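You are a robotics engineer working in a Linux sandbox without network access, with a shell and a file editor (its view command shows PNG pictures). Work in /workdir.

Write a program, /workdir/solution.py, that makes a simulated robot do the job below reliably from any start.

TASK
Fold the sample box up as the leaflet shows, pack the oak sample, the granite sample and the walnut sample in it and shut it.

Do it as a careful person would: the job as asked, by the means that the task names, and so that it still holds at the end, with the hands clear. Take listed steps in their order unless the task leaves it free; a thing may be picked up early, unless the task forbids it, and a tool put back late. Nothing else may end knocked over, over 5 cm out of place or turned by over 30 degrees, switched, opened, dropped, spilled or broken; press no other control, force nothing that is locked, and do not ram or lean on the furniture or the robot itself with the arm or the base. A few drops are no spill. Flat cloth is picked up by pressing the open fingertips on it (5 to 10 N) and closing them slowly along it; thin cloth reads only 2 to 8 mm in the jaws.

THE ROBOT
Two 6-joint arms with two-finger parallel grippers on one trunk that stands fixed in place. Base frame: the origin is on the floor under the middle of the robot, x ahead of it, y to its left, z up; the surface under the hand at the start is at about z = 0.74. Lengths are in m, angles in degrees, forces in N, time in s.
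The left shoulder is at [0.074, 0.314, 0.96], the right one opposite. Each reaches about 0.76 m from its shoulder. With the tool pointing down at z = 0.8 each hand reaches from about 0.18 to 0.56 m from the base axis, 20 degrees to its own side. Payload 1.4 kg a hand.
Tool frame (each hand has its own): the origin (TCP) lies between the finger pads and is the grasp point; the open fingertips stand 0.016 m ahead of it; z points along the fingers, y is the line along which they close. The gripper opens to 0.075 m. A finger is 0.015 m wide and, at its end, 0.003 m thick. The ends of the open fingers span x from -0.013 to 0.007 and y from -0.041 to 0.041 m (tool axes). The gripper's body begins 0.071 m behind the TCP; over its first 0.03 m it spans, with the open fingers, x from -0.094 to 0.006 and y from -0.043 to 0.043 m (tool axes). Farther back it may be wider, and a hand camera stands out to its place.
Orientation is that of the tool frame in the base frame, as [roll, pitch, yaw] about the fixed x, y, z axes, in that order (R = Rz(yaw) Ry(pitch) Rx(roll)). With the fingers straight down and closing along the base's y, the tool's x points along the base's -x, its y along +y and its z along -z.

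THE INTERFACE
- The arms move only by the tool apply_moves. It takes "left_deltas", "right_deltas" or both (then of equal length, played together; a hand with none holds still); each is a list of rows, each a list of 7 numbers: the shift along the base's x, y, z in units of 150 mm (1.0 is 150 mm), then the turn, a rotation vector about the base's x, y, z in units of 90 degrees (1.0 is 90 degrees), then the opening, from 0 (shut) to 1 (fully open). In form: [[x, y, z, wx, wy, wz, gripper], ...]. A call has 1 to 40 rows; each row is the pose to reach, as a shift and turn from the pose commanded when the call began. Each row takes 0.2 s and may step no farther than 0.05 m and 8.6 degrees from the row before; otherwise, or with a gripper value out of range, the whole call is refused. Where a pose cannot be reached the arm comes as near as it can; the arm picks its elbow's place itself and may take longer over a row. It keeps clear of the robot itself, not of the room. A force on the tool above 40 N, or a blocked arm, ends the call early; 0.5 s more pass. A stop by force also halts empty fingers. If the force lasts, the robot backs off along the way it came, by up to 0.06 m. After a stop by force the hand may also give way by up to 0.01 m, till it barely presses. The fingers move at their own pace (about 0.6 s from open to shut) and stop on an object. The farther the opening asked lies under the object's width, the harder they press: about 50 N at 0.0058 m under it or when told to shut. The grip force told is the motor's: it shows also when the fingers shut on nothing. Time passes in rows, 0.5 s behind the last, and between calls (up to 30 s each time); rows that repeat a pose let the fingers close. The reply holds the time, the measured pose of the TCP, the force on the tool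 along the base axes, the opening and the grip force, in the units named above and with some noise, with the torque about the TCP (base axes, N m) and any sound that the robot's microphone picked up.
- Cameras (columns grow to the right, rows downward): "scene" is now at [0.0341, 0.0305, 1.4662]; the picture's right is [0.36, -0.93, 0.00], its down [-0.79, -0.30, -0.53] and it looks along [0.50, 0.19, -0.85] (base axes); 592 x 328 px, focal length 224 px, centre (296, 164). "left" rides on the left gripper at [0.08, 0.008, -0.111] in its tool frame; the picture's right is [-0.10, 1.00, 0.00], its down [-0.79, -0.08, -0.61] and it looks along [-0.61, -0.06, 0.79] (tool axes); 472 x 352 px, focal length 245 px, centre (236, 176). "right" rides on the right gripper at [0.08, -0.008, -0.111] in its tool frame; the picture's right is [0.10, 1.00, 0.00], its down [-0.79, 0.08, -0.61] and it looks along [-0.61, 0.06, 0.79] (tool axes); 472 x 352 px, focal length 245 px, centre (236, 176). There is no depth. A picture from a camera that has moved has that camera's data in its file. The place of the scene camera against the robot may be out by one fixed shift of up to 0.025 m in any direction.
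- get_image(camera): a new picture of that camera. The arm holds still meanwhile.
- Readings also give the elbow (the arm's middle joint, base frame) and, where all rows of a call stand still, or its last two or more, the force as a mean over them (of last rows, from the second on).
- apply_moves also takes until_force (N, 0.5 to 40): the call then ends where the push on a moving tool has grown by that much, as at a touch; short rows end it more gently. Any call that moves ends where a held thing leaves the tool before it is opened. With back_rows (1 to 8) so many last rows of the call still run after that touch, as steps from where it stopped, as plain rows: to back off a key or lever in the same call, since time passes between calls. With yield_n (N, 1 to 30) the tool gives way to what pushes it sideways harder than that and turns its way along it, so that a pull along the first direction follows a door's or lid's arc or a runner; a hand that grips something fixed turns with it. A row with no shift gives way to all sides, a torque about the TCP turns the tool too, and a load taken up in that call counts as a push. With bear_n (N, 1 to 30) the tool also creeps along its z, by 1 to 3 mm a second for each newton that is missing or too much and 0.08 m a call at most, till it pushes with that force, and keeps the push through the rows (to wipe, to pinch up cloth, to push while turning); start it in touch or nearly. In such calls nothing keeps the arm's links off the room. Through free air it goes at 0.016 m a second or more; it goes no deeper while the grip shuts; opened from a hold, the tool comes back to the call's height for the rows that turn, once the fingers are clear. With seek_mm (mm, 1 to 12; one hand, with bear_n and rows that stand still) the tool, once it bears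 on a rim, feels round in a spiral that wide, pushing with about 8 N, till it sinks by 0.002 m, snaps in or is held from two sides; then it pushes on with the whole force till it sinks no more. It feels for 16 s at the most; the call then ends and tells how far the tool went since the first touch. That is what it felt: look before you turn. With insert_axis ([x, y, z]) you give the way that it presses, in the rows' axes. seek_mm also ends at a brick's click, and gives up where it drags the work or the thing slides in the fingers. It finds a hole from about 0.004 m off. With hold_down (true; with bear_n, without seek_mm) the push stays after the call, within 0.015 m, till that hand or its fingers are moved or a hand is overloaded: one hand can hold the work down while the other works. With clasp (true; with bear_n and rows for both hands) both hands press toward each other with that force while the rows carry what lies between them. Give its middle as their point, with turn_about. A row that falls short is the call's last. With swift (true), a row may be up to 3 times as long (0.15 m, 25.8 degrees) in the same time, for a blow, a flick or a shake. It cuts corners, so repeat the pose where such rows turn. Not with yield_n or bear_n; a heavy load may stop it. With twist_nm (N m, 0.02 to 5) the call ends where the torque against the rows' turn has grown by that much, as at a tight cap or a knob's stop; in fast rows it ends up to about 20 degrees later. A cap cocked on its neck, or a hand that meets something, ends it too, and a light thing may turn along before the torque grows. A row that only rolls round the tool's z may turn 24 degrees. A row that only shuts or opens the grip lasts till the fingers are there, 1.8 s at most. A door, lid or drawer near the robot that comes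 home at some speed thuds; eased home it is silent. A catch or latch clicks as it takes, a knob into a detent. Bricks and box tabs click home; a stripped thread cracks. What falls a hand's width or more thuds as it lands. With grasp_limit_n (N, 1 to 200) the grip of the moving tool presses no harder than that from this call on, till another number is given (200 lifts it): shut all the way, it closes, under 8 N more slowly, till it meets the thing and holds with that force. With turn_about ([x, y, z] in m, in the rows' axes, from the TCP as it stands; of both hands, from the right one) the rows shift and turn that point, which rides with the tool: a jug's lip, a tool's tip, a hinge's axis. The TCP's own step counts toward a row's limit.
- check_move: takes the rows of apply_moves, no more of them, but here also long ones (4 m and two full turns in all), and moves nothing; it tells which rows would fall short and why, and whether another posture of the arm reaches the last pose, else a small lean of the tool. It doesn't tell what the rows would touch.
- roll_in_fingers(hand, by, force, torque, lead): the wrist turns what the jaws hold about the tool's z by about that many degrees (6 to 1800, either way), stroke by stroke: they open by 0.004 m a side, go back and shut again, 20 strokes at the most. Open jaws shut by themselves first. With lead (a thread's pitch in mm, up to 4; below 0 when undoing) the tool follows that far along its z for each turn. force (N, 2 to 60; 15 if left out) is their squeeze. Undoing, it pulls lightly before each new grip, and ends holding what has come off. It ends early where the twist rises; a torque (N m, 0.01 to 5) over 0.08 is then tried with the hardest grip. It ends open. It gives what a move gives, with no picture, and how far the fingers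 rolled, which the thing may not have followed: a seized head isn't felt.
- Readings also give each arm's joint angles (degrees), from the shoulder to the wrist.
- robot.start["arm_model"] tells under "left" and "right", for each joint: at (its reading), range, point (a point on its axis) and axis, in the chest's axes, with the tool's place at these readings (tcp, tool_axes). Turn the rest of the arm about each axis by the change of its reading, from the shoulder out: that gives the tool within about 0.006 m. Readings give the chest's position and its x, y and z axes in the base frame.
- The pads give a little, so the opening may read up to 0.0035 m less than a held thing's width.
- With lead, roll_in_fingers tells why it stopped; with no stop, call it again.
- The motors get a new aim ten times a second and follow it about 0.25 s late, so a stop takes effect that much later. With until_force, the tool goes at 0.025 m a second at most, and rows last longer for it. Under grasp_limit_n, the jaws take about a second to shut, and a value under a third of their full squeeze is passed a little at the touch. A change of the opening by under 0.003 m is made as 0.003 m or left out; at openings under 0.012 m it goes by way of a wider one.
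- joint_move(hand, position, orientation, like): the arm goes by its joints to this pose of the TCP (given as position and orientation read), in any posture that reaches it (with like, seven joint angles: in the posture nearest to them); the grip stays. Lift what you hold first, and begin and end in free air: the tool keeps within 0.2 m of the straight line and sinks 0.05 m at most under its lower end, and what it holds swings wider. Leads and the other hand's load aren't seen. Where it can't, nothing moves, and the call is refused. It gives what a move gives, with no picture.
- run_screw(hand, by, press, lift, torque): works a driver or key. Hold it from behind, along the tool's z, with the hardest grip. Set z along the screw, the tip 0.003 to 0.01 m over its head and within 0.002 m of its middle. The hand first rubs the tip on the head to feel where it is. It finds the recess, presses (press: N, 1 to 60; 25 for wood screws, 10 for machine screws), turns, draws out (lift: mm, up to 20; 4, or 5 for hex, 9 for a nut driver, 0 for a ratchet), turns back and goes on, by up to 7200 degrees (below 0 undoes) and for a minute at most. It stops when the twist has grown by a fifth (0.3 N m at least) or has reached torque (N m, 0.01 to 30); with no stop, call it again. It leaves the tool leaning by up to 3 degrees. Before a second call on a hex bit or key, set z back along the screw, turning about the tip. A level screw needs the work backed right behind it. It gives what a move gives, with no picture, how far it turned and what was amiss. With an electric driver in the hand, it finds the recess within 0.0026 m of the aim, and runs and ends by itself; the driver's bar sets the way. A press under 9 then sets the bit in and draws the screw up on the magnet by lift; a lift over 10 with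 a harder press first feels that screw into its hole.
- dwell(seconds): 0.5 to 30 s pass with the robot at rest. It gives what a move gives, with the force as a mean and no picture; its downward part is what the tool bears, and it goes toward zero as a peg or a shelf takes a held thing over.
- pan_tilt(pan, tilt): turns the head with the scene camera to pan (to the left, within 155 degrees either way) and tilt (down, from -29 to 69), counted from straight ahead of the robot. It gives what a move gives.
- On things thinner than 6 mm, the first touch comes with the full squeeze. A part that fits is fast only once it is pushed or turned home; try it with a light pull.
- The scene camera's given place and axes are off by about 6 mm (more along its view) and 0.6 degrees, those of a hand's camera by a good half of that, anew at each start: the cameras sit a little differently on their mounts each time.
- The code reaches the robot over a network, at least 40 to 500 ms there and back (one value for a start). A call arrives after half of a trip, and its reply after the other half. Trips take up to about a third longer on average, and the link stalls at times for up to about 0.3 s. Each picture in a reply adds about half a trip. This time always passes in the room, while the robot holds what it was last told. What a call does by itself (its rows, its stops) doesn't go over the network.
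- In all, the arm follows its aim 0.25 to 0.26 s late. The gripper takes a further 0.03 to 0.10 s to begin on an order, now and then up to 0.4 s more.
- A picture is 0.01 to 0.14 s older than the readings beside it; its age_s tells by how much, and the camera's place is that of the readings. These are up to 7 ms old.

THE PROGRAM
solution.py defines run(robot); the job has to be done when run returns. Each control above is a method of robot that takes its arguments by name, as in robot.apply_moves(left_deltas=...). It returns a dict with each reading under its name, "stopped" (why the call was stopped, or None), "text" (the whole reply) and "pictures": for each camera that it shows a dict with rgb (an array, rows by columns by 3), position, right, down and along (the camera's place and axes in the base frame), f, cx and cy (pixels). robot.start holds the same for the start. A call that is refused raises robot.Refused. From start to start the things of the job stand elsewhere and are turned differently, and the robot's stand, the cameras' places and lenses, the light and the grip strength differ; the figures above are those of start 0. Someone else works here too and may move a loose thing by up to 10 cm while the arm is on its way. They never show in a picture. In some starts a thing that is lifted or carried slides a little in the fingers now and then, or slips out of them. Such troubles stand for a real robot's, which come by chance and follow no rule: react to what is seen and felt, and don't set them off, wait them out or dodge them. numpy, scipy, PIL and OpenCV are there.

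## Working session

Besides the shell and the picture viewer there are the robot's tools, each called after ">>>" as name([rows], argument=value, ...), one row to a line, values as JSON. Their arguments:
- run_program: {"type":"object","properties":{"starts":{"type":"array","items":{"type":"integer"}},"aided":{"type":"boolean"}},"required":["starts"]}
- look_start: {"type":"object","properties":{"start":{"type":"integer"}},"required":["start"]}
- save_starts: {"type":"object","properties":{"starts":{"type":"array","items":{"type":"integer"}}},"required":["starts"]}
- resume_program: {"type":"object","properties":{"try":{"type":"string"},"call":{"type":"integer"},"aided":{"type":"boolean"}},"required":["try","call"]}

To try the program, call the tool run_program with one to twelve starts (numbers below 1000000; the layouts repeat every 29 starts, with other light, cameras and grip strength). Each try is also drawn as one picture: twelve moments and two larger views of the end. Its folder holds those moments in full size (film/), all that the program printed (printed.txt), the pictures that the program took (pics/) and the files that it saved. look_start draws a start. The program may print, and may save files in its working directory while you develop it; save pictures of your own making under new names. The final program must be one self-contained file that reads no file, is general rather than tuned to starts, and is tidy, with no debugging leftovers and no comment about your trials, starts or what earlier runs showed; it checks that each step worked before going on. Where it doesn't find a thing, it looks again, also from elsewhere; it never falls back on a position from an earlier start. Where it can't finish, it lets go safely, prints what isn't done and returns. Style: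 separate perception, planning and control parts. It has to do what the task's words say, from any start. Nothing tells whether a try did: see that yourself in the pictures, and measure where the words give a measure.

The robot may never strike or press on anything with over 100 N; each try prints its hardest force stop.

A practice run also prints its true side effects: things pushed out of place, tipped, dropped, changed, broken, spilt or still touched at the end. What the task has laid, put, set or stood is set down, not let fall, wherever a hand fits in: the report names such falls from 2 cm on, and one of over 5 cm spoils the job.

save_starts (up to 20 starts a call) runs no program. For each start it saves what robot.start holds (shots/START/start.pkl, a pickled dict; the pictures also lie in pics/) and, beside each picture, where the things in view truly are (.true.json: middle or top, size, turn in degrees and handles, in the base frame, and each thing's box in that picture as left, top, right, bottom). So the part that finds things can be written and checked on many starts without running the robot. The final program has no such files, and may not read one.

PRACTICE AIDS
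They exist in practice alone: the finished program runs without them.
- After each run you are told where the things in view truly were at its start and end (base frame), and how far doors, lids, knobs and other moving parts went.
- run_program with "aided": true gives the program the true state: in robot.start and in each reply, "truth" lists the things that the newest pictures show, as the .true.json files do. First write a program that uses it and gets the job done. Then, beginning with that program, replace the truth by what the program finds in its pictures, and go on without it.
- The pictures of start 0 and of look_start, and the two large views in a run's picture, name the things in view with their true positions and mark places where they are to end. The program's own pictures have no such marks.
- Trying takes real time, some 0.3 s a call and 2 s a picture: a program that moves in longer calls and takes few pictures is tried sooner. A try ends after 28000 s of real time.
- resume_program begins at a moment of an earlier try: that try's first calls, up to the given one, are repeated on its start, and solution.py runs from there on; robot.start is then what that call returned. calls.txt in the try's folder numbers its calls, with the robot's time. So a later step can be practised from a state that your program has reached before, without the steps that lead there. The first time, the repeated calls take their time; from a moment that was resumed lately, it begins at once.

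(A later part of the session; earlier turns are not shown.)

```bash
cd /workdir; cat prog/p1_geo.py; cat prog/p2_see.py
```

```text
"""Fold the sample box as its leaflet shows, pack the three samples in it and shut it.

Poses are 4 x 4 matrices in metres. Numbers written out are in millimetres, degrees and newtons.
The file has five parts: models, perception, planning, control and the job.
"""
import copy
import itertools
from collections import namedtuple

import cv2
import numpy as np
from scipy.ndimage import map_coordinates
from scipy.optimize import least_squares
from scipy.spatial.transform import Rotation

X, Y, Z = np.eye(3)
TABLE = 0.74


class Trouble(Exception):
    """A step cannot be done."""


# ---------------------------------------------------------------------------------------------
# Models: poses, the box, the samples, the hand and the arm
# ---------------------------------------------------------------------------------------------

def unit(v):
    return np.asarray(v, float) / np.linalg.norm(v)


def sin(deg):
    return np.sin(np.radians(deg))


def cos(deg):
    return np.cos(np.radians(deg))


def wrap(deg):
    return (deg + 180) % 360 - 180


def heading(v):
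    return np.degrees(np.arctan2(v[1], v[0]))


def spin(vector):
    return cv2.Rodrigues(np.asarray(vector, float))[0]


def unspin(R):
    return Rotation.from_matrix(R[:3, :3]).as_rotvec()


def pose(p=(0, 0, 0), R=np.eye(3)):
    T = np.eye(4)
    T[:3, :3], T[:3, 3] = R, p
    return T


def from_axes(p, axes):
    return pose(p, Rotation.from_matrix(np.array(axes).T).as_matrix())


def shift(x=0, y=0, z=0):
    return pose(np.array([x, y, z]) / 1000)


def turn(axis, deg, about=(0, 0, 0)):
    R, centre = spin(unit(axis) * np.radians(deg)), np.array(about) / 1000
    return pose(centre - R @ centre, R)


def nudge(x):
    """A small change of pose: three shifts and three turns."""
    return pose(np.asarray(x[:3]) / 1000, spin(np.radians(x[3:])))


def offset(T):
    return np.r_[T[:3, 3] * 1000, np.degrees(unspin(T))]


def inverse(T):
    return pose(-T[:3, :3].T @ T[:3, 3], T[:3, :3].T)


def apply(T, points):
    return np.asarray(points) @ T[:3, :3].T + T[:3, 3]


def blend(A, B, s):
    R = spin(s * unspin(B[:3, :3] @ A[:3, :3].T)) @ A[:3, :3]
    return pose(A[:3, 3] + s * (B[:3, 3] - A[:3, 3]), R)


def apart(A, B):
    """Distance and angle between two poses."""
    angle = np.degrees(np.linalg.norm(unspin(A[:3, :3] @ B[:3, :3].T)))
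    return 1000 * np.linalg.norm(A[:3, 3] - B[:3, 3]), angle


def up(T, height):
    return shift(z=height) @ T


def on_table(x, y, yaw=0, z=TABLE):
    return pose([x, y, z]) @ turn(Z, yaw)


# The box frame lies on the table under the middle of the floor: x from the front wall to the
# back wall, y toward side +1. Outlines are those of the flat blank. The floor and the back wall
# both turn about the crease between them, so that either of the two may lie on the table.
Panel = namedtuple('Panel', 'parent about axis outline')
Box = namedtuple('Box', 'pose angles')
CARD = 3
WALL = 49
BACK_CREASE = (76.5, 0, 1.5)


def make_panels():
    def mirrored(*half):
        return list(half) + [(x, -y) for x, y in half[::-1]]

    panels = {
        'floor': Panel(None, BACK_CREASE, Y, mirrored((-76.5, 101.5), (76.5, 101.5))),
        'front': Panel('floor', (-76.5, 0, 1.5), Y, mirrored((-125.6, 101), (-76.5, 101))),
        'top': Panel('front', (-125.6, 0, 1.5), Y, mirrored((-132.4, 98.5), (-125.6, 98.5))),
        'inner': Panel('top', (-132.4, 0, 1.5), Y, mirrored((-180.3, 96), (-132.4, 98.5))),
        'back': Panel(None, BACK_CREASE, -Y, mirrored((76.5, 100.5), (125.4, 100.5))),
        'lid': Panel('back', (125.4, 0, 1.5), -Y, mirrored((125.4, 97), (269.5, 97))),
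        'tuck': Panel('lid', (269.5, 0, 1.5), -Y, mirrored((269.5, 91), (310, 79.5)))}
    for s in (1, -1):
        def sided(*points):
            return [(x, s * y) for x, y in points][::s]

        panels['side', s] = Panel('floor', (0, s * 101.5, 1.5), s * X, sided(
            (-73.2, 150.5), (73.2, 150.5), (73.2, 101.5), (-73.2, 101.5)))
        panels['front ear', s] = Panel(('side', s), (-73.2, 0, 1.5), Y, sided(
            (-133, 103), (-133, 139.5), (-114, 148.7), (-73.2, 148.7), (-73.2, 103)))
        panels['back ear', s] = Panel(('side', s), (73.2, 0, 1.5), -Y, sided(
            (73.2, 148), (111, 148), (130, 138.5), (130, 103), (73.2, 103)))
        panels['wing', s] = Panel('lid', (0, s * 97, 1.5), s * X, sided(
            (131, 97), (137, 111), (149, 123), (173, 137.3), (246, 137.3), (263, 97)))
    return panels


def lineage(name):
    return [] if name is None else [name] + lineage(PANELS[name].parent)


PANELS = make_panels()
NAMES = list(PANELS)
MOVES_WITH = np.array([[hinge in lineage(name) for hinge in NAMES] for name in NAMES])
OUTLINES = [np.c_[p.outline, [CARD / 2] * len(p.outline)] / 1000 for p in PANELS.values()]


def bent(box, angles):
    return Box(box.pose, {**box.angles, **angles})


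def frames(box):
    """For each panel, the pose that takes its points from the flat blank to where they are."""
    out = {None: box.pose}
    for name, p in PANELS.items():
        out[name] = out[p.parent] @ turn(p.axis, box.angles.get(name, 0), p.about)
    return np.array([out[name] for name in NAMES])


def frame(box, name):
    return frames(box)[NAMES.index(name)]


def corners(box):
    return [apply(T, outline) for T, outline in zip(frames(box), OUTLINES)]


# A sample's frame lies under its middle, with x along its length and toward its label.
Sample = namedtuple('Sample', 'pose score')
SAMPLES = ('oak', 'granite', 'walnut')
SAMPLE_SIZE = (75, 50, 19)
BOARD = 9

DOWN = pose(R=np.diag([-1., 1, -1]))
TIP = 16
OPEN = 75
FINGER_ENDS = np.array([[5.4, 39.2, TIP], [5.4, -39.2, TIP]]) / 1000
# Outer corners of the camera and of the gripper's body, in the tool frame.
BULK = np.array([(x, s * y, z) for s in (1, -1) for x, y, z in
                 ((97, 29, -98), (111, 29, -116), (12, 55, -71), (-94, 55, -71))]) / 1000


def hand_hulls(T, width):
    """Convex pieces that cover the fingers and the gripper's body."""
    slices = [(TIP, -5, 3), (0, -20, 6), (-52, -66, 22), (-72, -84, 22)]
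    parts = [[(x, s * (width / 2 + y), z) for z, back, thick in piece for x in (7, back)
              for y in (0, thick)] for s in (1, -1) for piece in (slices[:2], slices[1:])]
    parts.append(list(itertools.product((-94, 12), (-62, 62), (-69, -100))))
    return [apply(T, np.array(part) / 1000) for part in parts]


def link_hulls(T, joints):
    """Convex pieces that cover the links and the hand's camera."""
    cube = np.array(list(itertools.product((-0.04, 0.04), repeat=3)))
    ends = [*joints[1:5], apply(T, [-0.044, 0, -0.1]), apply(T, [0.07, 0, -0.13])]
    return [np.r_[a + cube, b + cube] for a, b in zip(ends, ends[1:])]


JOINTS = [0, 1, 3, 4, 5, 6]


class Chain:
    """Kinematics of one arm, in the base frame; joint angles are in radians."""

    def __init__(self, model, chest):
        self.at = np.radians(model['at'])[JOINTS]
        self.range = np.radians(model['range'])[JOINTS]
        self.point = apply(chest, np.array(model['point'])[JOINTS])
        self.axis = np.array([chest[:3, :3] @ unit(a) for a in np.array(model['axis'])[JOINTS]])
        self.tool = chest @ from_axes(model['tcp'], model['tool_axes'])

    def corrected(self, x):
        """The same arm with offsets x[:6] in its joints and x[6:12] in its stand."""
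        stand = pose(self.point[0]) @ nudge(x[6:12]) @ pose(-self.point[0])
        chain = copy.copy(self)
        chain.at = self.at - np.radians(x[:6])
        chain.point = apply(stand, self.point)
        chain.axis = self.axis @ stand[:3, :3].T
        chain.tool = stand @ self.tool
        return chain

    def forward(self, q):
        """The tool's pose, its Jacobian and the places of the joints."""
        R, t, points, axes = np.eye(3), np.zeros(3), np.empty((6, 3)), np.empty((6, 3))
        for i in range(6):
            points[i], axes[i] = R @ self.point[i] + t, R @ self.axis[i]
            Ri = spin(self.axis[i] * (q[i] - self.at[i]))
            t, R = t + R @ (self.point[i] - Ri @ self.point[i]), R @ Ri
        T = pose(t, R) @ self.tool
        return T, np.r_[np.cross(axes, T[:3, 3] - points).T, axes.T], points

    def solve(self, T, q, margin=0.0):
        """Joint angles near q for the pose T, and whether they reach it."""
        weight = np.array([1, 1, 1, 0.2, 0.2, 0.2])
        for _ in range(40):
            now, J, _ = self.forward(q)
            miss = weight * np.r_[T[:3, 3] - now[:3, 3], unspin(T[:3, :3] @ now[:3, :3].T)]
            if np.linalg.norm(miss) < 1e-4:
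                break
            J = weight[:, None] * J
            step = np.linalg.solve(J.T @ J + 1e-4 * np.eye(6), J.T @ miss)
            step *= 0.35 / max(np.abs(step).max(), 0.35)
            q = np.clip(q + step, self.range[:, 0] + margin, self.range[:, 1] - margin)
        return q, np.linalg.norm(miss) < 0.002

    def search(self, T, q, margin=0.0):
        """As solve, but also from other postures."""
        facing = heading(T[:3, 3] - 0.2 * T[:3, 2] - self.point[0])
        postures = ([20, 80, 70, 90, 0], [50, 60, 10, 90, 0], [20, 100, 40, 50, -60],
                    [20, 100, 40, 130, 60])
        for seed in [q] + [np.radians([facing, *rest]) for rest in postures]:
            q, reached = self.solve(T, seed, margin)
            if reached:
                break
        return q, reached

    def bearing(self, T):
        return heading(T[:3, 3] - self.point[0])

    def inward(self, T):
        """The level direction from a pose to the shoulder."""
        return unit((self.point[0] - T[:3, 3]) * [1, 1, 0])

    def spans(self, T):
        """A quick test of whether the wrist is near enough to the shoulder."""
        wrist = apply(T, [-0.044, 0, -0.24]) - self.point[0]
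        return np.hypot(np.hypot(*wrist[:2]) - 0.02, wrist[2] - 0.041) < 0.506

    def follows(self, poses, q):
        """Whether the arm can go through these poses without changing its posture."""
        if not all(self.spans(T) for T in poses):
            return False
        q, reached = self.search(poses[0], q, 0.05)
        for T in poses[1:]:
            if reached:
                q, reached = self.solve(T, q, 0.05)
        return reached


# ---------------------------------------------------------------------------------------------
# Perception
# ---------------------------------------------------------------------------------------------

class Picture:
    """A picture with its camera, its colours measured against grey, and what the arms hide."""

    def __init__(self, shot, grey=None):
        self.f, self.centre = shot['f'], np.array([shot['cx'], shot['cy']]) - 0.5
        self.T = from_axes(shot['position'], [shot['right'], shot['down'], shot['along']])
        self.spread = np.array([1.2] * 3 + [0.2] * 3)
        rgb = cv2.GaussianBlur(shot['rgb'].astype('f4'), (0, 0), 0.7) + 3
        self.light = np.log(rgb.mean(2))
        colour = np.log(rgb[..., :1] / rgb[..., 1:])
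        if grey is None:
            bright = colour[self.light > np.percentile(self.light, 40)]
            low, high = np.percentile(bright[:, 1], [10, 35])
            grey = bright[(bright[:, 1] >= low) & (bright[:, 1] <= high)].mean(0)
        self.grey = grey
        self.red, self.warm = (colour - grey).transpose(2, 0, 1).copy()
        self.brown = np.maximum(self.warm - 5.5 * np.maximum(self.red - 0.4, 0), -0.1)
        self.free = np.ones_like(self.light)

    def error(self, true_camera):
        """The camera's shift in the base frame and its turn on its mount."""
        return true_camera[:3, 3] - self.T[:3, 3], self.T[:3, :3].T @ true_camera[:3, :3]

    def correct(self, error):
        self.T = pose(error[0]) @ self.T @ pose(R=error[1])
        self.spread = np.array([2] * 3 + [0.2] * 3)

    def pixels(self, points):
        """Pixels of points given in the camera's frame."""
        return points[..., :2] / np.maximum(points[..., 2:], 0.01) * self.f + self.centre

    def rays(self, pixels):
        return np.c_[(pixels - self.centre) / self.f, np.ones(len(pixels))]

    def cover(self, image, points, value, grow=0):
        """Paints the convex hull of points of the base frame into an image of this size."""
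        points = apply(inverse(self.T), points)
        if points[:, 2].max() > 0.02:
            hull = cv2.convexHull(np.round(self.pixels(points).clip(-9e3, 9e3)).astype('i4'))
            cv2.fillConvexPoly(image, hull, value)
            if grow:
                cv2.polylines(image, [hull], True, value, 2 * grow)

    def card(self):
        """1 where the colour is that of card, -1 where it is not, 0 where the view is barred."""
        return np.clip((self.brown - 0.26) / 0.12, -1, 1) * self.free

    def overhead(self, image, xs, ys, z=TABLE):
        """An image of this size resampled on a level grid; 0 outside the view."""
        grid = np.stack([*np.meshgrid(xs, ys, indexing='ij'), np.full((len(xs), len(ys)), z)], -1)
        at = self.pixels(apply(inverse(self.T), grid)).clip(-9e3, 9e3).astype('f4')
        return cv2.remap(image.astype('f4'), at[..., 0], at[..., 1], cv2.INTER_LINEAR)


def read(image, pixels):
    return map_coordinates(image, [pixels[..., 1], pixels[..., 0]], order=1, mode='nearest')


def span(middle, half, step):
    return middle + step * np.arange(-round(half / step), round(half / step) + 1)


# --- the bench ---

Bench = namedtuple('Bench', 'front right shirt')


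def find_bench(picture):
    """The x of the table's front edge, the y of its right edge and of the shirt's right edge."""
    step = 0.004
    xs, ys = span(0.45, 0.4, step), span(-0.15, 0.65, step)
    orange = picture.overhead((picture.red > 0.5) * picture.free, xs, ys, TABLE + 0.015) > 0.5
    count, labels, stats, _ = cv2.connectedComponentsWithStats(orange.astype('u1'))
    if count < 2 or stats[1:, 4].max() * step ** 2 < 0.02:
        return None
    rows, columns = np.nonzero(labels == 1 + stats[1:, 4].argmax())
    shirt, near = ys[int(np.percentile(columns, 1))], int(np.percentile(rows, 1))
    light, warm, free = (picture.overhead(image, xs, ys)
                         for image in (picture.light, picture.warm, picture.free))
    bare = (free > 0.99) & (warm < 0.2)

    def first_edge(axis, start, rows):
        """The first line of the grid below start along which bare table meets the dark."""
        def beside(image, by):
            return np.roll(image, -by, axis)[rows]

        known = beside(bare, 2) & (beside(free, -2) > 0.99)
        dark = (known & (beside(light, 2) - beside(light, -2) > 0.15)).sum(1 - axis)
        lines = np.nonzero((dark * step > 0.12) & (dark > 0.4 * known.sum(1 - axis)))[0]
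        lines = lines[(lines < start) & (lines > 3)]
        return int(np.median(lines[lines > lines.max() - 5])) if len(lines) else None

    front = first_edge(0, near + 3, slice(None))
    right = first_edge(1, np.searchsorted(ys, shirt - 0.3), slice(near, None))
    return None if front is None or right is None else Bench(xs[front], ys[right], shirt)


# --- the box ---

def make_rim():
    """Points along the panels' edges: place, direction, panel and whether on its own crease."""
    def on_crease(ends, panel):
        return np.abs(np.cross(ends - panel.about, panel.axis)).max() < 0.2

    rows = []
    for i, (name, panel) in enumerate(PANELS.items()):
        points = OUTLINES[i] * 1000
        for ends in np.stack([points, np.roll(points, -1, 0)], 1):
            if not any(on_crease(ends, p) for p in PANELS.values() if p.parent == name):
                way = ends[1] - ends[0]
                count = int(np.linalg.norm(way) // 5)
                rows += [[*(ends[0] + way * (k + 0.5) / count) / 1000, *unit(way), i,
                          on_crease(ends, panel)] for k in range(count)]
    rows = np.array(rows)
    return rows[:, :3] * [1, 1, 0], rows[:, 3:6], rows[:, 6].astype(int), rows[:, 7] > 0


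RIM_POINT, RIM_WAY, RIM_PANEL, RIM_CREASE = make_rim()
ALL_PANELS = np.ones(len(NAMES), bool)
Edges = namedtuple('Edges', 'pixel normal point panel bare')
Fit = namedtuple('Fit', 'box cameras doubt found share')


def depths(placed, rays):
    """How far along each ray each panel lies; infinite where the ray misses it."""
    out = np.full((len(placed), len(rays)), np.inf)
    for i, T in enumerate(placed):
        origin, ways = -T[:3, 3] @ T[:3, :3], rays @ T[:3, :3]
        t = (CARD / 2000 - origin[2]) / np.where(np.abs(ways[:, 2]) < 1e-9, 1e-9, ways[:, 2])
        hit = (origin + t[:, None] * ways)[:, None] - OUTLINES[i]
        side = np.roll(OUTLINES[i], -1, 0) - OUTLINES[i]
        inside = (hit[..., 0] * side[:, 1] >= hit[..., 1] * side[:, 0]).all(1) & (t > 0)
        out[i, inside] = t[inside]
    return out


def visible_edges(picture, camera, box, panels):
    """The rim points of the chosen panels that stand out against what lies behind them."""
    placed = inverse(camera) @ frames(box)
    folded = np.array([abs(box.angles.get(name, 0)) > 30 for name in NAMES])
    chosen = panels[RIM_PANEL] & (folded[RIM_PANEL] | ~RIM_CREASE)
    panel = RIM_PANEL[chosen]
    R = placed[panel, :3, :3]
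    point = np.einsum('nij,nj->ni', R, RIM_POINT[chosen]) + placed[panel, :3, 3]
    way, face = np.einsum('nij,nj->ni', R, RIM_WAY[chosen]), R[:, :, 2]
    across = np.cross(point, way)
    across *= np.where((across * np.cross(face, way)).sum(1) < 0, -1, 1)[:, None]
    point = point + face * np.where((across * face).sum(1) > 0, 0.003, 0.0007)[:, None]
    normal = across[:, :2] / np.linalg.norm(across[:, :2], axis=1)[:, None]
    pixel = picture.pixels(point)
    ok = (point[:, 2] > 0.03) & (np.abs(pixel - picture.centre) < picture.centre - 5).all(1)
    ok &= read(picture.free, pixel) > 0.99
    pixel, normal, point, panel = pixel[ok], normal[ok], point[ok], panel[ok]
    before, behind = depths(placed, point), depths(placed, picture.rays(pixel + 4 * normal))
    before[panel, np.arange(len(panel))] = np.inf
    ok = (before.min(0) > 0.985) & (np.abs(behind - point[:, 2]).min(0) > 0.008)
    return Edges(pixel[ok], normal[ok], point[ok], panel[ok], np.isinf(behind.min(0))[ok])


def contrast(picture, edges, steps):
    """How well an edge shows at so many pixels beside each point: 1 is just enough."""
    normal = edges.normal[:, None]
    at = edges.pixel[:, None] + steps[:, None] * normal
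    inside, outside = at - 1.3 * normal, at + 1.3 * normal
    colour = (read(picture.brown, inside) - read(picture.brown, outside)) / 0.12
    shade = np.abs(read(picture.light, inside) - read(picture.light, outside)) / 0.1
    return np.where(edges.bare[:, None], colour, shade) * (read(picture.free, at) > 0.99)


def misses(picture, edges, reach):
    """How many pixels beside each point the edge is seen, and whether one is seen."""
    steps = np.arange(-reach - 0.5, reach + 0.6, 0.5)
    strength = contrast(picture, edges, steps)
    best = (np.minimum(strength, 4) * (1 - 0.4 * (steps / reach) ** 2)).argmax(1)
    best = np.clip(best, 1, len(steps) - 2)
    a, b, c = (strength[np.arange(len(best)), best + k] for k in (-1, 0, 1))
    fraction = np.clip(0.5 * (a - c) / np.minimum(a - 2 * b + c, -1e-6), -1.5, 1.5)
    return steps[best] + 0.5 * fraction, (b > 1) & (a > 0) & (c > 0)


def fit_edges(pictures, box, loose, slack, reaches, panels=ALL_PANELS):
    """Fits the box's pose, its angles and the cameras to the edges seen.

    slack tells how far the pose may be out, loose the same for the angles that may be.
    """
    first_camera = 6 + len(NAMES)
    spread = np.r_[slack, [loose.get(name, 1e-3) for name in NAMES],
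                   np.ravel([p.spread for p in pictures])]
    x = np.zeros(len(spread))

    def unpack():
        angles = {name: box.angles.get(name, 0) + d for name, d in zip(NAMES, x[6:])}
        cameras = [p.T @ nudge(d) for p, d in zip(pictures, x[first_camera:].reshape(-1, 6))]
        return Box(box.pose @ nudge(x[:6]), angles), cameras

    for reach in reaches:
        now, cameras = unpack()
        rows, wanted, trust, tried = [], [], [], 0
        for j, (picture, camera) in enumerate(zip(pictures, cameras)):
            placed, root = inverse(camera) @ frames(now), inverse(camera) @ now.pose
            edges = visible_edges(picture, camera, now, panels)
            miss, seen = misses(picture, edges, reach)
            P, n = edges.point, edges.normal
            g = np.c_[n, -(n * P[:, :2]).sum(1) / P[:, 2]] * picture.f / P[:, 2:]
            J = np.zeros((len(P), len(x)))
            J[:, :3] = g @ root[:3, :3] / 1000
            J[:, 3:6] = np.radians(np.cross(P - root[:3, 3], g) @ root[:3, :3])
            for i, (T, panel) in enumerate(zip(placed, PANELS.values())):
                moment = np.cross(P - apply(T, np.array(panel.about) / 1000), g)
                J[:, 6 + i] = np.radians(moment @ T[:3, :3] @ panel.axis) * MOVES_WITH[edges.panel, i]
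            column = first_camera + 6 * j
            J[:, column:column + 6] = -np.c_[g / 1000, np.radians(np.cross(P, g))]
            rows.append(J[seen])
            wanted.append(miss[seen])
            trust.append(np.where(edges.bare, 1, 0.4)[seen])
            tried += len(P)
        J, miss, trust = map(np.concatenate, (rows, wanted, trust))
        change = np.zeros(len(x))
        for _ in range(6):
            left = miss - J @ change
            weight = trust / (1 + (left / max(0.5, reach / 5)) ** 2) / max(0.7, reach / 2) ** 2
            H = J.T @ (weight[:, None] * J) + np.diag(spread ** -2.0)
            change = np.linalg.solve(H, J.T @ (weight * miss) - x / spread ** 2)
        x = x + change
    found = int((np.abs(left) < 1.2).sum())
    return Fit(*unpack(), np.linalg.inv(H), found, found / max(tried, 1))


def match_outline(pictures, box, reach, yaws, unsure={}):
    """Slides and turns the box's silhouette over the table to where card is seen.

    unsure gives the range of angles that are not known; what these panels sweep is left out.
    """
    step, half = 0.004, 0.36
    x, y = box.pose[:2, 3]
    xs, ys = span(x, half + reach / 1000, step), span(y, half + reach / 1000, step)
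    seen = [p.overhead(p.card(), xs, ys) for p in pictures]
    moved = MOVES_WITH[:, [name in unsure for name in NAMES]].any(1)
    firm = list(itertools.compress(corners(box), ~moved))
    swept = [points for name, (low, high) in unsure.items() for angle in np.linspace(low, high, 5)
             for points in itertools.compress(corners(bent(box, {name: angle})), moved)]
    size = 2 * round(half / step) + 1
    moves = (xs - x)[size // 2:-(size // 2)]
    cost = 2000 * (moves[:, None] ** 2 + moves ** 2)

    def shadow(polygons, turned, eye):
        image = np.zeros((size, size), 'u1')
        for points in polygons:
            rays = apply(turned, points) - eye
            ground = eye + rays * (TABLE - eye[2]) / np.minimum(rays[:, 2:], -0.02)
            cells = (ground[:, 1::-1] - [y, x]) / step + size // 2
            cv2.fillConvexPoly(image, np.round(cells * 16).astype('i4'), 1, shift=4)
        return image

    best = (-np.inf, box.pose)
    for yaw in yaws:
        turned, score = box.pose @ turn(Z, yaw) @ inverse(box.pose), -cost
        for picture, card in zip(pictures, seen):
            eye = picture.T[:3, 3]
            inside = shadow(firm, turned, eye)
            fringe = cv2.dilate(inside, np.ones((9, 9))) > inside | shadow(swept, turned, eye)
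            score = score + cv2.matchTemplate(card, inside.astype('f4') - fringe, cv2.TM_CCORR)
        i, j = np.unravel_index(score.argmax(), score.shape)
        if score[i, j] > best[0]:
            best = (score[i, j], pose([moves[i], moves[j], 0]) @ turned @ box.pose)
    return Box(best[1], box.angles)


def agreement(pictures, box, hinge):
    """How well the panels that move with a hinge agree with the edges and the card seen."""
    placed, score = frames(box), 0
    for picture in pictures:
        edges = visible_edges(picture, picture.T, box, MOVES_WITH[:, NAMES.index(hinge)])
        strength = contrast(picture, edges, np.arange(-1.5, 1.6, 0.75)).max(1, initial=0)
        score += (np.clip(strength, 0, 2) - 0.8).sum()
        covered = np.zeros_like(picture.light)
        for T, outline in zip(placed, OUTLINES):
            picture.cover(covered, apply(T, outline), 1)
        score += (covered * picture.card()).sum() / 25
    return score


def refit_box(pictures, box, slack, reaches, unsure=(), panels=ALL_PANELS):
    """Fits the box, standing on the table, to the edges near where they are expected."""
    loose = {name: 1.5 for name in NAMES if abs(box.angles.get(name, 0)) > 8}
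    loose.update(dict.fromkeys(unsure, 6))
    fit = fit_edges(pictures, box, loose, [slack, slack, 0.3, 0.1, 0.1, slack / 3], reaches, panels)
    level = on_table(*fit.box.pose[:2, 3], heading(fit.box.pose[:, 0]))
    return fit._replace(box=Box(level, fit.box.angles))


def track_box(pictures, box, unsure={}, reach=120):
    """Finds the box anew near where it was, and the unsure angles within their ranges."""
    firm = ~MOVES_WITH[:, [name in unsure for name in NAMES]].any(1)
    box = match_outline(pictures, box, reach, span(0, reach / 4, 3), unsure)
    box = match_outline(pictures, box, 12, span(0, 2, 1), unsure)
    box = refit_box(pictures, box, 6, (8, 5, 3), panels=firm).box
    for hinge, (low, high) in unsure.items():
        angles = np.arange(low, high + 1, 1.5 if hinge in ('floor', 'back', 'lid') else 3)
        scores = [agreement(pictures, bent(box, {hinge: angle}), hinge) for angle in angles]
        box = bent(box, {hinge: angles[np.argmax(scores)]})
    return refit_box(pictures, box, 6, (4, 3, 2, 2), unsure)


def convincing(fit):
    return fit.found > 50 and fit.share > 0.5


def find_box(picture, angles, unsure={}):
    """Searches the whole table for the box."""
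    box = Box(on_table(0.45, -0.2), angles)
    return match_outline([picture], box, 300, range(0, 360, 4), unsure)


# --- calibration ---

ARM_SPREAD = np.r_[0.7, 0.7, 1, 2.5, 2.5, 2.5, [5] * 3, [0.4] * 3, [3.5] * 3, [0.4] * 3]


def fit_camera(picture, box, reach):
    """Where a camera truly is, from its view of the box."""
    picture = copy.copy(picture)
    for slide, yaws in ((reach, span(0, 9, 3)), (12, span(0, 2, 1))):
        seen = match_outline([picture], box, slide, yaws)
        picture.T = box.pose @ inverse(seen.pose) @ picture.T
    picture.spread = np.array([20] * 3 + [4] * 3)
    return fit_edges([picture], box, {}, [1e-3] * 6, (20, 12, 8, 5, 3, 2, 2))


def find_finger_ends(pictures):
    """The pixels of the two open fingertips, which stay put while the background changes."""
    image = np.exp(np.percentile([p.light for p in pictures], 70, axis=0)).astype('f4')
    half, zoom, ends = 20, 6, []
    for near in pictures[0].pixels(apply(inverse(pictures[0].mount), FINGER_ENDS)):
        window = np.array([[1 / zoom, 0, near[0] - half], [0, 1 / zoom, near[1] - half]])
        patch = cv2.warpAffine(image, window, (2 * half * zoom,) * 2,
                               flags=cv2.WARP_INVERSE_MAP | cv2.INTER_CUBIC)
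        dark = patch < (np.median(patch[:6 * zoom]) + np.percentile(patch[-5 * zoom:], 15)) / 2
        labels = cv2.connectedComponents(dark.astype('u1'))[1]
        rows, columns = np.nonzero(labels == np.bincount(labels[-1], dark[-1]).argmax())
        end = columns[rows <= rows.min() + 2 * zoom].mean(), rows.min()
        ends.append(np.array(end) / zoom + near - half)
    return np.array(ends)


def calibrate_arm(chain, pictures, box, slack):
    """Offsets of the joints, the stand and the camera, from the hand's pictures of the box.

    Returns them with the box as the corrected arm sees it, or None if the pictures disagree.
    """
    views = []
    for picture in pictures:
        fit = fit_camera(picture, box, 80)
        if convincing(fit):
            doubt = fit.doubt[-6:, -6:] + np.diag([0.7] * 3 + [0.15] * 3) ** 2
            views.append((picture, inverse(box.pose) @ fit.cameras[0],
                          np.linalg.cholesky(np.linalg.inv(doubt)).T))
    if len(views) < 5:
        return None
    ends, first = find_finger_ends(pictures), pictures[0]
    spread = np.r_[ARM_SPREAD, slack, slack, slack / 5]

    def placed(x):
        return box.pose @ nudge([x[18], x[19], 0, 0, 0, x[20]])

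    def residuals(x):
        arm, mount = chain.corrected(x), nudge(x[12:18])
        cameras = [weight @ offset(inverse(arm.forward(p.q)[0] @ p.mount @ mount) @ placed(x) @ seen)
                   for p, seen, weight in views]
        fingers = first.pixels(apply(inverse(first.mount @ mount), FINGER_ENDS)) - ends
        return np.r_[np.ravel(cameras), fingers.ravel() / 0.4, x / spread]

    best = least_squares(residuals, np.zeros(21), loss='soft_l1', f_scale=2)
    errors = np.sqrt((best.fun[:6 * len(views)].reshape(-1, 6) ** 2).mean(1))
    if (errors < 2.5).sum() < max(5, 0.7 * len(views)):
        return None
    return best.x[:18], Box(placed(best.x), box.angles)
```

```bash
cd /workdir; cat prog/p4_plan.py
```

```text
# ---------------------------------------------------------------------------------------------
# Planning: each planner yields plans, best first. A plan is a list of strokes that begins and
# ends in free air. An aim tells the tool's pose, its opening and the load that it is to exert.
# ---------------------------------------------------------------------------------------------

NOTHING = np.zeros(3)
HARDEST = 200
Aim = namedtuple('Aim', 'T width force torque', defaults=(NOTHING, NOTHING))
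Stroke = namedtuple('Stroke', 'aims step hold squeeze', defaults=(25, 1, HARDEST))
ramp = np.interp


def attitude(yaw=0, lean=0, pitch=0):
    """The hand pointing down: lean rolls it about its x, pitch points it away from its camera."""
    return turn(Z, yaw) @ turn(X, lean) @ turn(Y, -pitch) @ DOWN


def pointing(point, bearing, lean):
    """The hand at a point, leaning so that it points along a bearing, its camera to the side."""
    return pose(point) @ turn(Z, bearing) @ turn(Y, -lean) @ attitude(90)


def tilted(chain, T, deg, about=None):
    """A pose tilted about a point so that the hand comes nearer to the shoulder."""
    about = T[:3, 3] if about is None else about
    return turn(np.cross(Z, chain.inward(T)), deg, 1000 * about) @ T


def tips(T, width=0, force=NOTHING, torque=NOTHING, finger=0):
    """The aim that puts the middle of the fingertips at T, or the inner face of one finger."""
    tool = T @ shift(0, -finger * width / 2, -TIP)
    return Aim(tool, width, force, torque + np.cross(T[:3, 3] - tool[:3, 3], force))


def lifted(aim, height):
    return Aim(up(aim.T, height), aim.width)


def first_within_reach(chain, q, plans):
    for plan in plans:
        poses = [aim.T for stroke in plan for aim in stroke.aims]
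        if chain.follows(poses, q):
            return plan
    raise Trouble('the hand cannot get there')


def aloft(chain, q, aim, height):
    """An aim above the given one with the fingertips at least so high over the table."""
    T = up(aim.T, max(0, height - 1000 * (apply(aim.T, [0, 0, TIP / 1000])[2] - TABLE)))
    for pull, tilt in ((0, 0), (20, 0), (40, 0), (60, 10), (90, 15), (120, 25), (160, 30)):
        over = tilted(chain, pose(pull / 1000 * chain.inward(T)) @ T, tilt)
        if chain.follows([over], q):
            return Aim(over, aim.width)
    return Aim(aim.T, aim.width)


# --- looking ---

PARK = {'left': pose([0.26, 0.3, 1.0]) @ attitude(),
        'right': pose([0.27, -0.46, 1.0]) @ attitude(-37)}
CAMERA = np.array([0.08, 0, -0.111])
HEAD_VIEWS = [(-25, 55), (-10, 60), (-40, 50), (-25, 66), (0, 50)]
# Tool poses for calibration, from the point looked at: x, y, z, yaw, lean and pitch.
CALIBRATION_VIEWS = {
    'right': [(-60, 0, 260, 0, 0, -8), (-60, 0, 130, 0, 0, 0), (-30, -130, 100, 0, 55, 25),
              (-60, -50, 100, -40, -10, 10), (0, 40, 140, -85, 0, 0), (0, 60, 250, -80, 0, -5),
              (-20, 110, 110, 0, -50, 30), (60, -30, 130, 30, 10, 30), (20, 0, 150, 10, 25, 5),
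              (0, -60, 140, 85, 0, 0), (-20, -70, 250, 75, 0, -5)],
    'left': [(-60, 180, 220, -60, 0, 10), (-40, 130, 140, -60, 0, 25), (-60, 100, 110, -90, 0, 30),
             (-60, 100, 100, -140, 35, 0), (0, 140, 130, -100, 20, 35), (40, 130, 110, -50, 0, 45),
             (-100, 80, 120, -20, -30, 15), (-100, 60, 100, 0, -35, 10), (20, 130, 110, 30, -45, 0)]}


def calibration_views(chain, point, view):
    T = pose(point) @ shift(*view[:3]) @ attitude(*view[3:])
    for pull in (0, 0.03, 0.06, 0.09):
        yield [Stroke([Aim(pose(pull * chain.inward(T)) @ T, OPEN)])]


def survey_views(chain, point, bearing, height=370):
    """Views of a point from high up, looking along a bearing or against it, the jaws shut."""
    for tilt, aside in itertools.product((0, 8, 16, 24, 32), (0, 20, -20)):
        own = chain.bearing(pose(point))
        for yaw in sorted((bearing + aside, bearing + aside + 180), key=lambda a: abs(wrap(a - own))):
            camera = pose(point) @ turn(Z, yaw) @ shift(-0.4 * height, 0, height) @ attitude(pitch=-8)
            yield [Stroke([Aim(tilted(chain, camera @ pose(-CAMERA), tilt, point), 0)])]


# --- folding a flap that hangs on a panel on the table ---

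class Pinch:
    """Folds a flap by closing the jaws across its crease.

    One finger is the anchor: it presses the panel on the table. The other catches the flap's edge
    and drives it up and over, while the hand leans so that the edge does not have to slide. At
    last the driving fingertip bears on the flap's face, as far from the crease as it can.
    """
    MOST_LEAN = 32

    def __init__(self, name, start, wanted, dip=0):
        panel = PANELS[name]
        self.name, self.dip, self.flat = name, dip, start < 9
        self.start = 0 if self.flat else start
        self.outward = np.cross(Z, panel.axis)
        self.width = max((np.array(panel.outline) - panel.about[:2]) @ self.outward[:2])
        self.anchor = min(70 - 3 * self.flat - self.width * cos(self.start), 67)
        self.top = next((a for a in np.arange(self.start, wanted) if self.barred(a)), wanted)

    def edge(self, angle, inset=0):
        """Where the flap's edge, or a point inside it, lies from the anchor's tip."""
        along = self.width - inset
        return np.array([self.anchor + along * cos(angle) + 1.5 * sin(angle),
                         along * sin(angle) - 1.5 - 1.5 * cos(angle)])

    def sticking_lean(self, angle):
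        edge, depth = self.edge(min(angle, 125)), max(self.edge(self.start)[1], 0)
        return heading(edge) - np.degrees(np.arcsin(depth / np.linalg.norm(edge))) - self.dip

    def lean(self, angle):
        bearing = min(heading(self.edge(max(angle, 120), 8)), self.MOST_LEAN)
        least = ramp(angle, [0, 30, max(70, self.start), 120], [-10, 0, 0, bearing])
        return np.clip(self.sticking_lean(angle), least, bearing)

    def barred(self, angle):
        """Whether the edge would jam on the driving finger, or the flap would lift the anchor."""
        lean = self.lean(angle)
        jams = self.sticking_lean(angle) > self.MOST_LEAN + 2 and angle - lean < 45
        return jams or self.flat and angle >= 50 or angle > 132 and self.anchor < 0.8 * self.width

    def gap(self, angle):
        lean = self.lean(angle)
        points = self.edge(angle, np.linspace(0, self.width, 200)).T - [0, 2.5 * sin(lean)]
        between = points @ [-sin(lean), cos(lean)] >= 0
        between[0] = True
        return (points @ [cos(lean), sin(lean)])[between].max()

    def plans(self, box, middle, flip):
        """middle is the place along the crease; flip tells on which side the camera is."""
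        panel = PANELS[self.name]
        for side, pitch, along in itertools.product((flip, -flip), (0, 10, 20, 30), (0, -20, -40)):
            at = np.array(panel.about) * [1, 1, 0] + (middle + along) * np.abs(panel.axis)
            crease = box.pose @ pose(at / 1000, np.c_[panel.axis, self.outward, Z])
            yield self.plan(crease, side, pitch)

    def plan(self, crease, flip, pitch):
        def jaws(lean, width, press=0, push=0, torque=0, height=0):
            T = (crease @ shift(0, -self.anchor - 2.5, 3 + height) @ turn(X, lean)
                 @ attitude(90 - 90 * flip, 0, pitch) @ shift(-7 * np.sign(pitch), 2.5 * flip))
            return tips(T, width, -press * Z - push * crease[:3, 1], torque * crease[:3, 0], -flip)

        def at(angle, lead, share=1, torque=0):
            lean, gap = self.lean(angle), self.gap(angle)
            press, push = ramp(lean, [20, 32], [26, 23]), ramp(angle, [145, 165], [5, 3])
            aim = jaws(lean, gap - min(lead, 2.5) * (angle > 100), share * press, share * push, torque)
            return aim._replace(width=np.clip(gap - lead, 0, OPEN))

        first, last = self.lean(self.start), self.lean(self.top / 2)
        torque, squeeze = (-0.3, 18) if self.flat else (0, 12)
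        angles = np.linspace(self.start, self.top, int((self.top - self.start) / 4.5) + 2)[1:]
        early = [a for a in angles if a - self.lean(a) < 62]
        late = angles[len(early):]
        back = zip(np.linspace(self.top, self.top / 2, 9)[1:], np.linspace(0.9, 0.4, 8))
        pressing = jaws(first, OPEN, 26, torque=torque)
        return [
            Stroke([jaws(first, OPEN, height=55), jaws(first, OPEN, height=8),
                    *(jaws(first, OPEN, press) for press in (0, 2, 4, 5, 6, 9, 14, 20)), pressing], 12),
            Stroke([pressing._replace(width=70), pressing._replace(width=65),
                    at(self.start, 12, torque=torque)], hold=4, squeeze=squeeze),
            Stroke([at(a, 12, torque=ramp(a, [0, 15, 70], [0, 0.2, 0])) for a in early],
                   hold=2, squeeze=squeeze),
            Stroke([at(a, ramp(a, [late[0], late[0] + 25], [12, 2.5]),
                       torque=-0.3 * max(sin(a - 90 - self.lean(a)), 0)) for a in late], hold=4),
            Stroke([*(at(a, 0, share) for a, share in back), jaws(last, OPEN, 8), jaws(last, OPEN),
                    jaws(last, OPEN, height=55)])]


# --- holding and moving the box ---

def hold_plans(chain, box):
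    """Presses the lid on the table with the shut fingers."""
    for lean, u in itertools.product((30, 40, 50), (250, 265)):
        point = apply(box.pose, [u / 1000, 0, 0.004])
        T = pointing(point, chain.bearing(pose(point)), lean)
        yield [Stroke([tips(up(T, 70)), tips(up(T, 8)), tips(T), tips(T, force=-10 * Z)], 15)]


def take_strokes(grip, width=30):
    return [Stroke([tips(up(grip @ shift(z=-50), 20), width), tips(grip @ shift(z=-50), width),
                    tips(grip, width)]),
            Stroke([tips(grip, w) for w in (width / 2, 0)], hold=4)]


def leave_strokes(grip, width=30):
    return [Stroke([tips(grip, width)], hold=3), Stroke([tips(grip @ shift(z=-60), width)])]


def slide_plans(box, goal):
    """Takes the box by its far side wall and slides it to a pose.

    It is turned a little short of its goal, so that the lid sweeps clear of the other things.
    """
    wall = inverse(box.pose) @ frame(box, ('side', -1))
    yaw = heading(box.pose[:, 0])
    for short, pitch in itertools.product((0.06, 0.03, 0), (0, 15, 30)):
        grip = wall @ pose([0.03, -0.125, 0.0015], np.c_[-X, Z, Y]) @ turn(Y, pitch)
        x, y = goal[:2, 3] - [0, short * (yaw < 70)]
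        way = [on_table(x, y, yaw), on_table(x, y, heading(goal[:, 0])), goal]
        yield [*take_strokes(box.pose @ grip),
               Stroke([tips(up(T @ grip, 1)) for T in way], 12, 2), *leave_strokes(goal @ grip)]


def tray_grip(box, tipped):
    """The grip on the far side wall when the tray is tipped so far about its back crease."""
    return box.pose @ turn(Y, tipped, BACK_CREASE) @ shift(-10, -101.5, 16) @ attitude(pitch=35)


def twisted(box, deg, about):
    return Box(box.pose @ turn(Z, deg, about), box.angles)


def back_wall_plans(box, top):
    """Creases the back wall by tipping the tray up over the lid, and lets it come back."""
    def tipping(angle, share=1):
        now = twisted(start, (before + after) * angle / 90, BACK_CREASE)
        return tips(tray_grip(now, angle), 0, -3 * share * Z,
                    0.3 * share * min(angle / 20, 1) * now.pose[:3, 1])

    rest = 0.44 * top
    twists = itertools.product((0, 5, 10, 15, 20), (0, 10, 20, 30, 40))
    for before, after in sorted(twists, key=lambda t: 2 * t[0] + t[1]):
        start = twisted(box, -before, (-10, -101.5, 0))
        back = [tipping(a, (a - rest) / (top - rest)) for a in np.linspace(top, rest, 13)]
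        yield [*take_strokes(tray_grip(start, box.angles.get('floor', 0)), 40),
               Stroke([tipping(a) for a in np.arange(box.angles.get('floor', 0), top, 4)] + back[:1],
                      hold=12),
               Stroke(back, hold=2), *leave_strokes(back[-1].T @ shift(z=TIP))]


def carry_plans(box, goal):
    """Takes the tray by its far side wall, levels it and sets it down at a pose."""
    tipped, there = box.angles.get('floor', 0), Box(goal, {})
    for twist in (0, 5, 10, 15, 20):
        start = twisted(box, -twist, (-10, -101.5, 0))
        lower = [tips(tray_grip(start, a)) for a in np.linspace(tipped, min(tipped, 10), 6)]
        over = tips(up(tray_grip(there, min(tipped, 6)), 10))
        yield [*take_strokes(tray_grip(start, tipped), 40), Stroke(lower),
               Stroke([lifted(lower[-1], 6), over, tips(tray_grip(there, 0), force=-2 * Z)], 15, 2),
               *leave_strokes(tray_grip(there, 0))]


# --- the ears and the front wall ---

def ear_plans(chain, box, name, top):
    """One finger sweeps the ear inward and pinches it against its side wall."""
    radius, end, s = 42, 1 if name[0] == 'back ear' else -1, name[1]
    start, wall = box.angles.get(name, 0), frame(box, ('side', s))
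    crease = wall @ from_axes(np.array([end * 73.2, s * 127, 1.5]) / 1000,
                              [-end * X, np.cross(-s * Y, -end * X), -s * Y])
    finger = np.sign(crease[:3, 1] @ wall[:3, 2])

    def at(angle, tilt, clear=7, share=1):
        along = -radius * cos(angle) - 1.5 * sin(angle)
        inward = radius * sin(angle) - 1.5 * cos(angle) - ramp(angle, [60, 95], [6, 0])
        across = cos(angle) * ramp(clear, [0, 3], [angle < 90, 1])
        force = share * 0.026 * max(angle - start + 10, 0) * (
            sin(angle) * crease[:3, 0] + across * wall[:3, 2])
        T = tilted(chain, crease @ shift(along - 7, finger * inward), tilt)
        return tips(T, max(inward + 1.5 + clear, 4), force, finger=finger)

    for tilt in (0, 4, 8, 12, 16, 20):
        first, last = at(start - 14, tilt, share=0), at(80, tilt, 8, 0)
        back = zip(np.linspace(top - 10, 95, 6), np.linspace(0.8, 0, 6))
        yield [Stroke([lifted(first, 50), first]),
               Stroke([at(a, tilt, ramp(a, [110, 140], [7, 0])) for a in np.linspace(start, top, 22)],
                      hold=4),
               Stroke([*(at(a, tilt, -1.5, share) for a, share in back), last, lifted(last, 50)])]


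def front_grip(box, u, z, lean=0):
    """The jaws across the front wall, with the camera toward the robot."""
    return box.pose @ shift(u, 0, z) @ attitude(-90, lean, ramp(lean, [0, 20], [8, 22]))


def roll_plans(box):
    """One finger lifts the front wall by the inner wall's edge and rolls that into the tray."""
    R = box.pose[:3, :3]

    def on_face(front, top, inner, radius, normal, along, lean=20, width=60, thick=0, depth=0):
        face = frame(Box(np.eye(4), {'front': front, 'top': top, 'inner': inner}), 'inner')
        u, _, z = 1000 * apply(face, [-(132.4 + radius) / 1000, 0, 0])
        T = front_grip(box, u, z, lean) @ shift(-7 * (depth == 0), -thick, depth)
        return tips(T, width, R @ (normal * face[:3, 2] - along * face[:3, 0]), finger=1)

    def on_edge(front, normal, along, out=0):
        return on_face(front, min(0.4 * front, 12), min(0.4 * front, 10), 48 + out, normal, along,
                       thick=5.5, depth=12)

    def inside(u, z, lean, width, push, press):
        return tips(front_grip(box, u, z, lean), width, R @ [push, 0, -press], finger=1)

    first, home = on_edge(0, 0, 0, 15), front_grip(box, -73.1, 8)
    lift = [on_edge(a, ramp(a, [0, 25, 65], [0, 1.5, 3]), -ramp(a, [0, 25, 45, 65], [5.5, 5, 2, 0]))
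            for a in range(3, 64, 3)]
    stand = [on_face(a, 12, 10, 36, 3.5, 0, thick=2.5) for a in (70, 77, 84, 90)]
    bend = [on_face(91, a, 12, 36, ramp(a, [14, 25], [5, 6.5]), 0, thick=ramp(a, [12, 60], [2.5, 1]))
            for a in (16, 24, 32, 40, 48, 56)]
    yield [Stroke([lifted(first, 70), first, on_edge(0, 0, 0), on_edge(0, 0, -5.5)], 15, 2),
           Stroke(lift, 8), Stroke(stand + bend, 8),
           Stroke([on_face(90, 63, 12, 35, 7, -1, 18, 56), on_face(87, 72, 12, 35, 7, -1, 14, 50)], 8),
           Stroke([inside(-43, 50, 6, 42, 0.5, 8), inside(-44, 40, 0, 38, -1.5, 8)], 8),
           Stroke([inside(-45, 20, 0, 37, -3, 7), inside(-45, 7, 0, 37, -3, 4)], 8),
           Stroke([tips(home, 6, -3 * Z), tips(home, 0, -3 * Z)], 3, 5), *leave_strokes(home, 40)]


def seat_plans(box):
    """Squeezes the rolled wall and drags its inner leaf down."""
    high, low = front_grip(box, -73.1, 15), front_grip(box, -73.1, 5)
    yield [*take_strokes(high), Stroke([tips(high, 0, -12 * Z)], hold=5, squeeze=14),
           Stroke([tips(low, 0, -12 * Z)], 3, 3, 14), Stroke([tips(low)], squeeze=14),
           *leave_strokes(low)]


def click_plans(box, aside):
    """Presses on the top of the rolled wall, so that its tabs go home."""
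    T = box.pose @ shift(-72, aside, 54) @ attitude(-30)
    yield [Stroke([tips(up(T, 40)), tips(T)], 12),
           *(Stroke([tips(T, force=-press * Z)], hold=3) for press in (8, 16, 28)),
           Stroke([tips(T), tips(up(T, 40))])]
```

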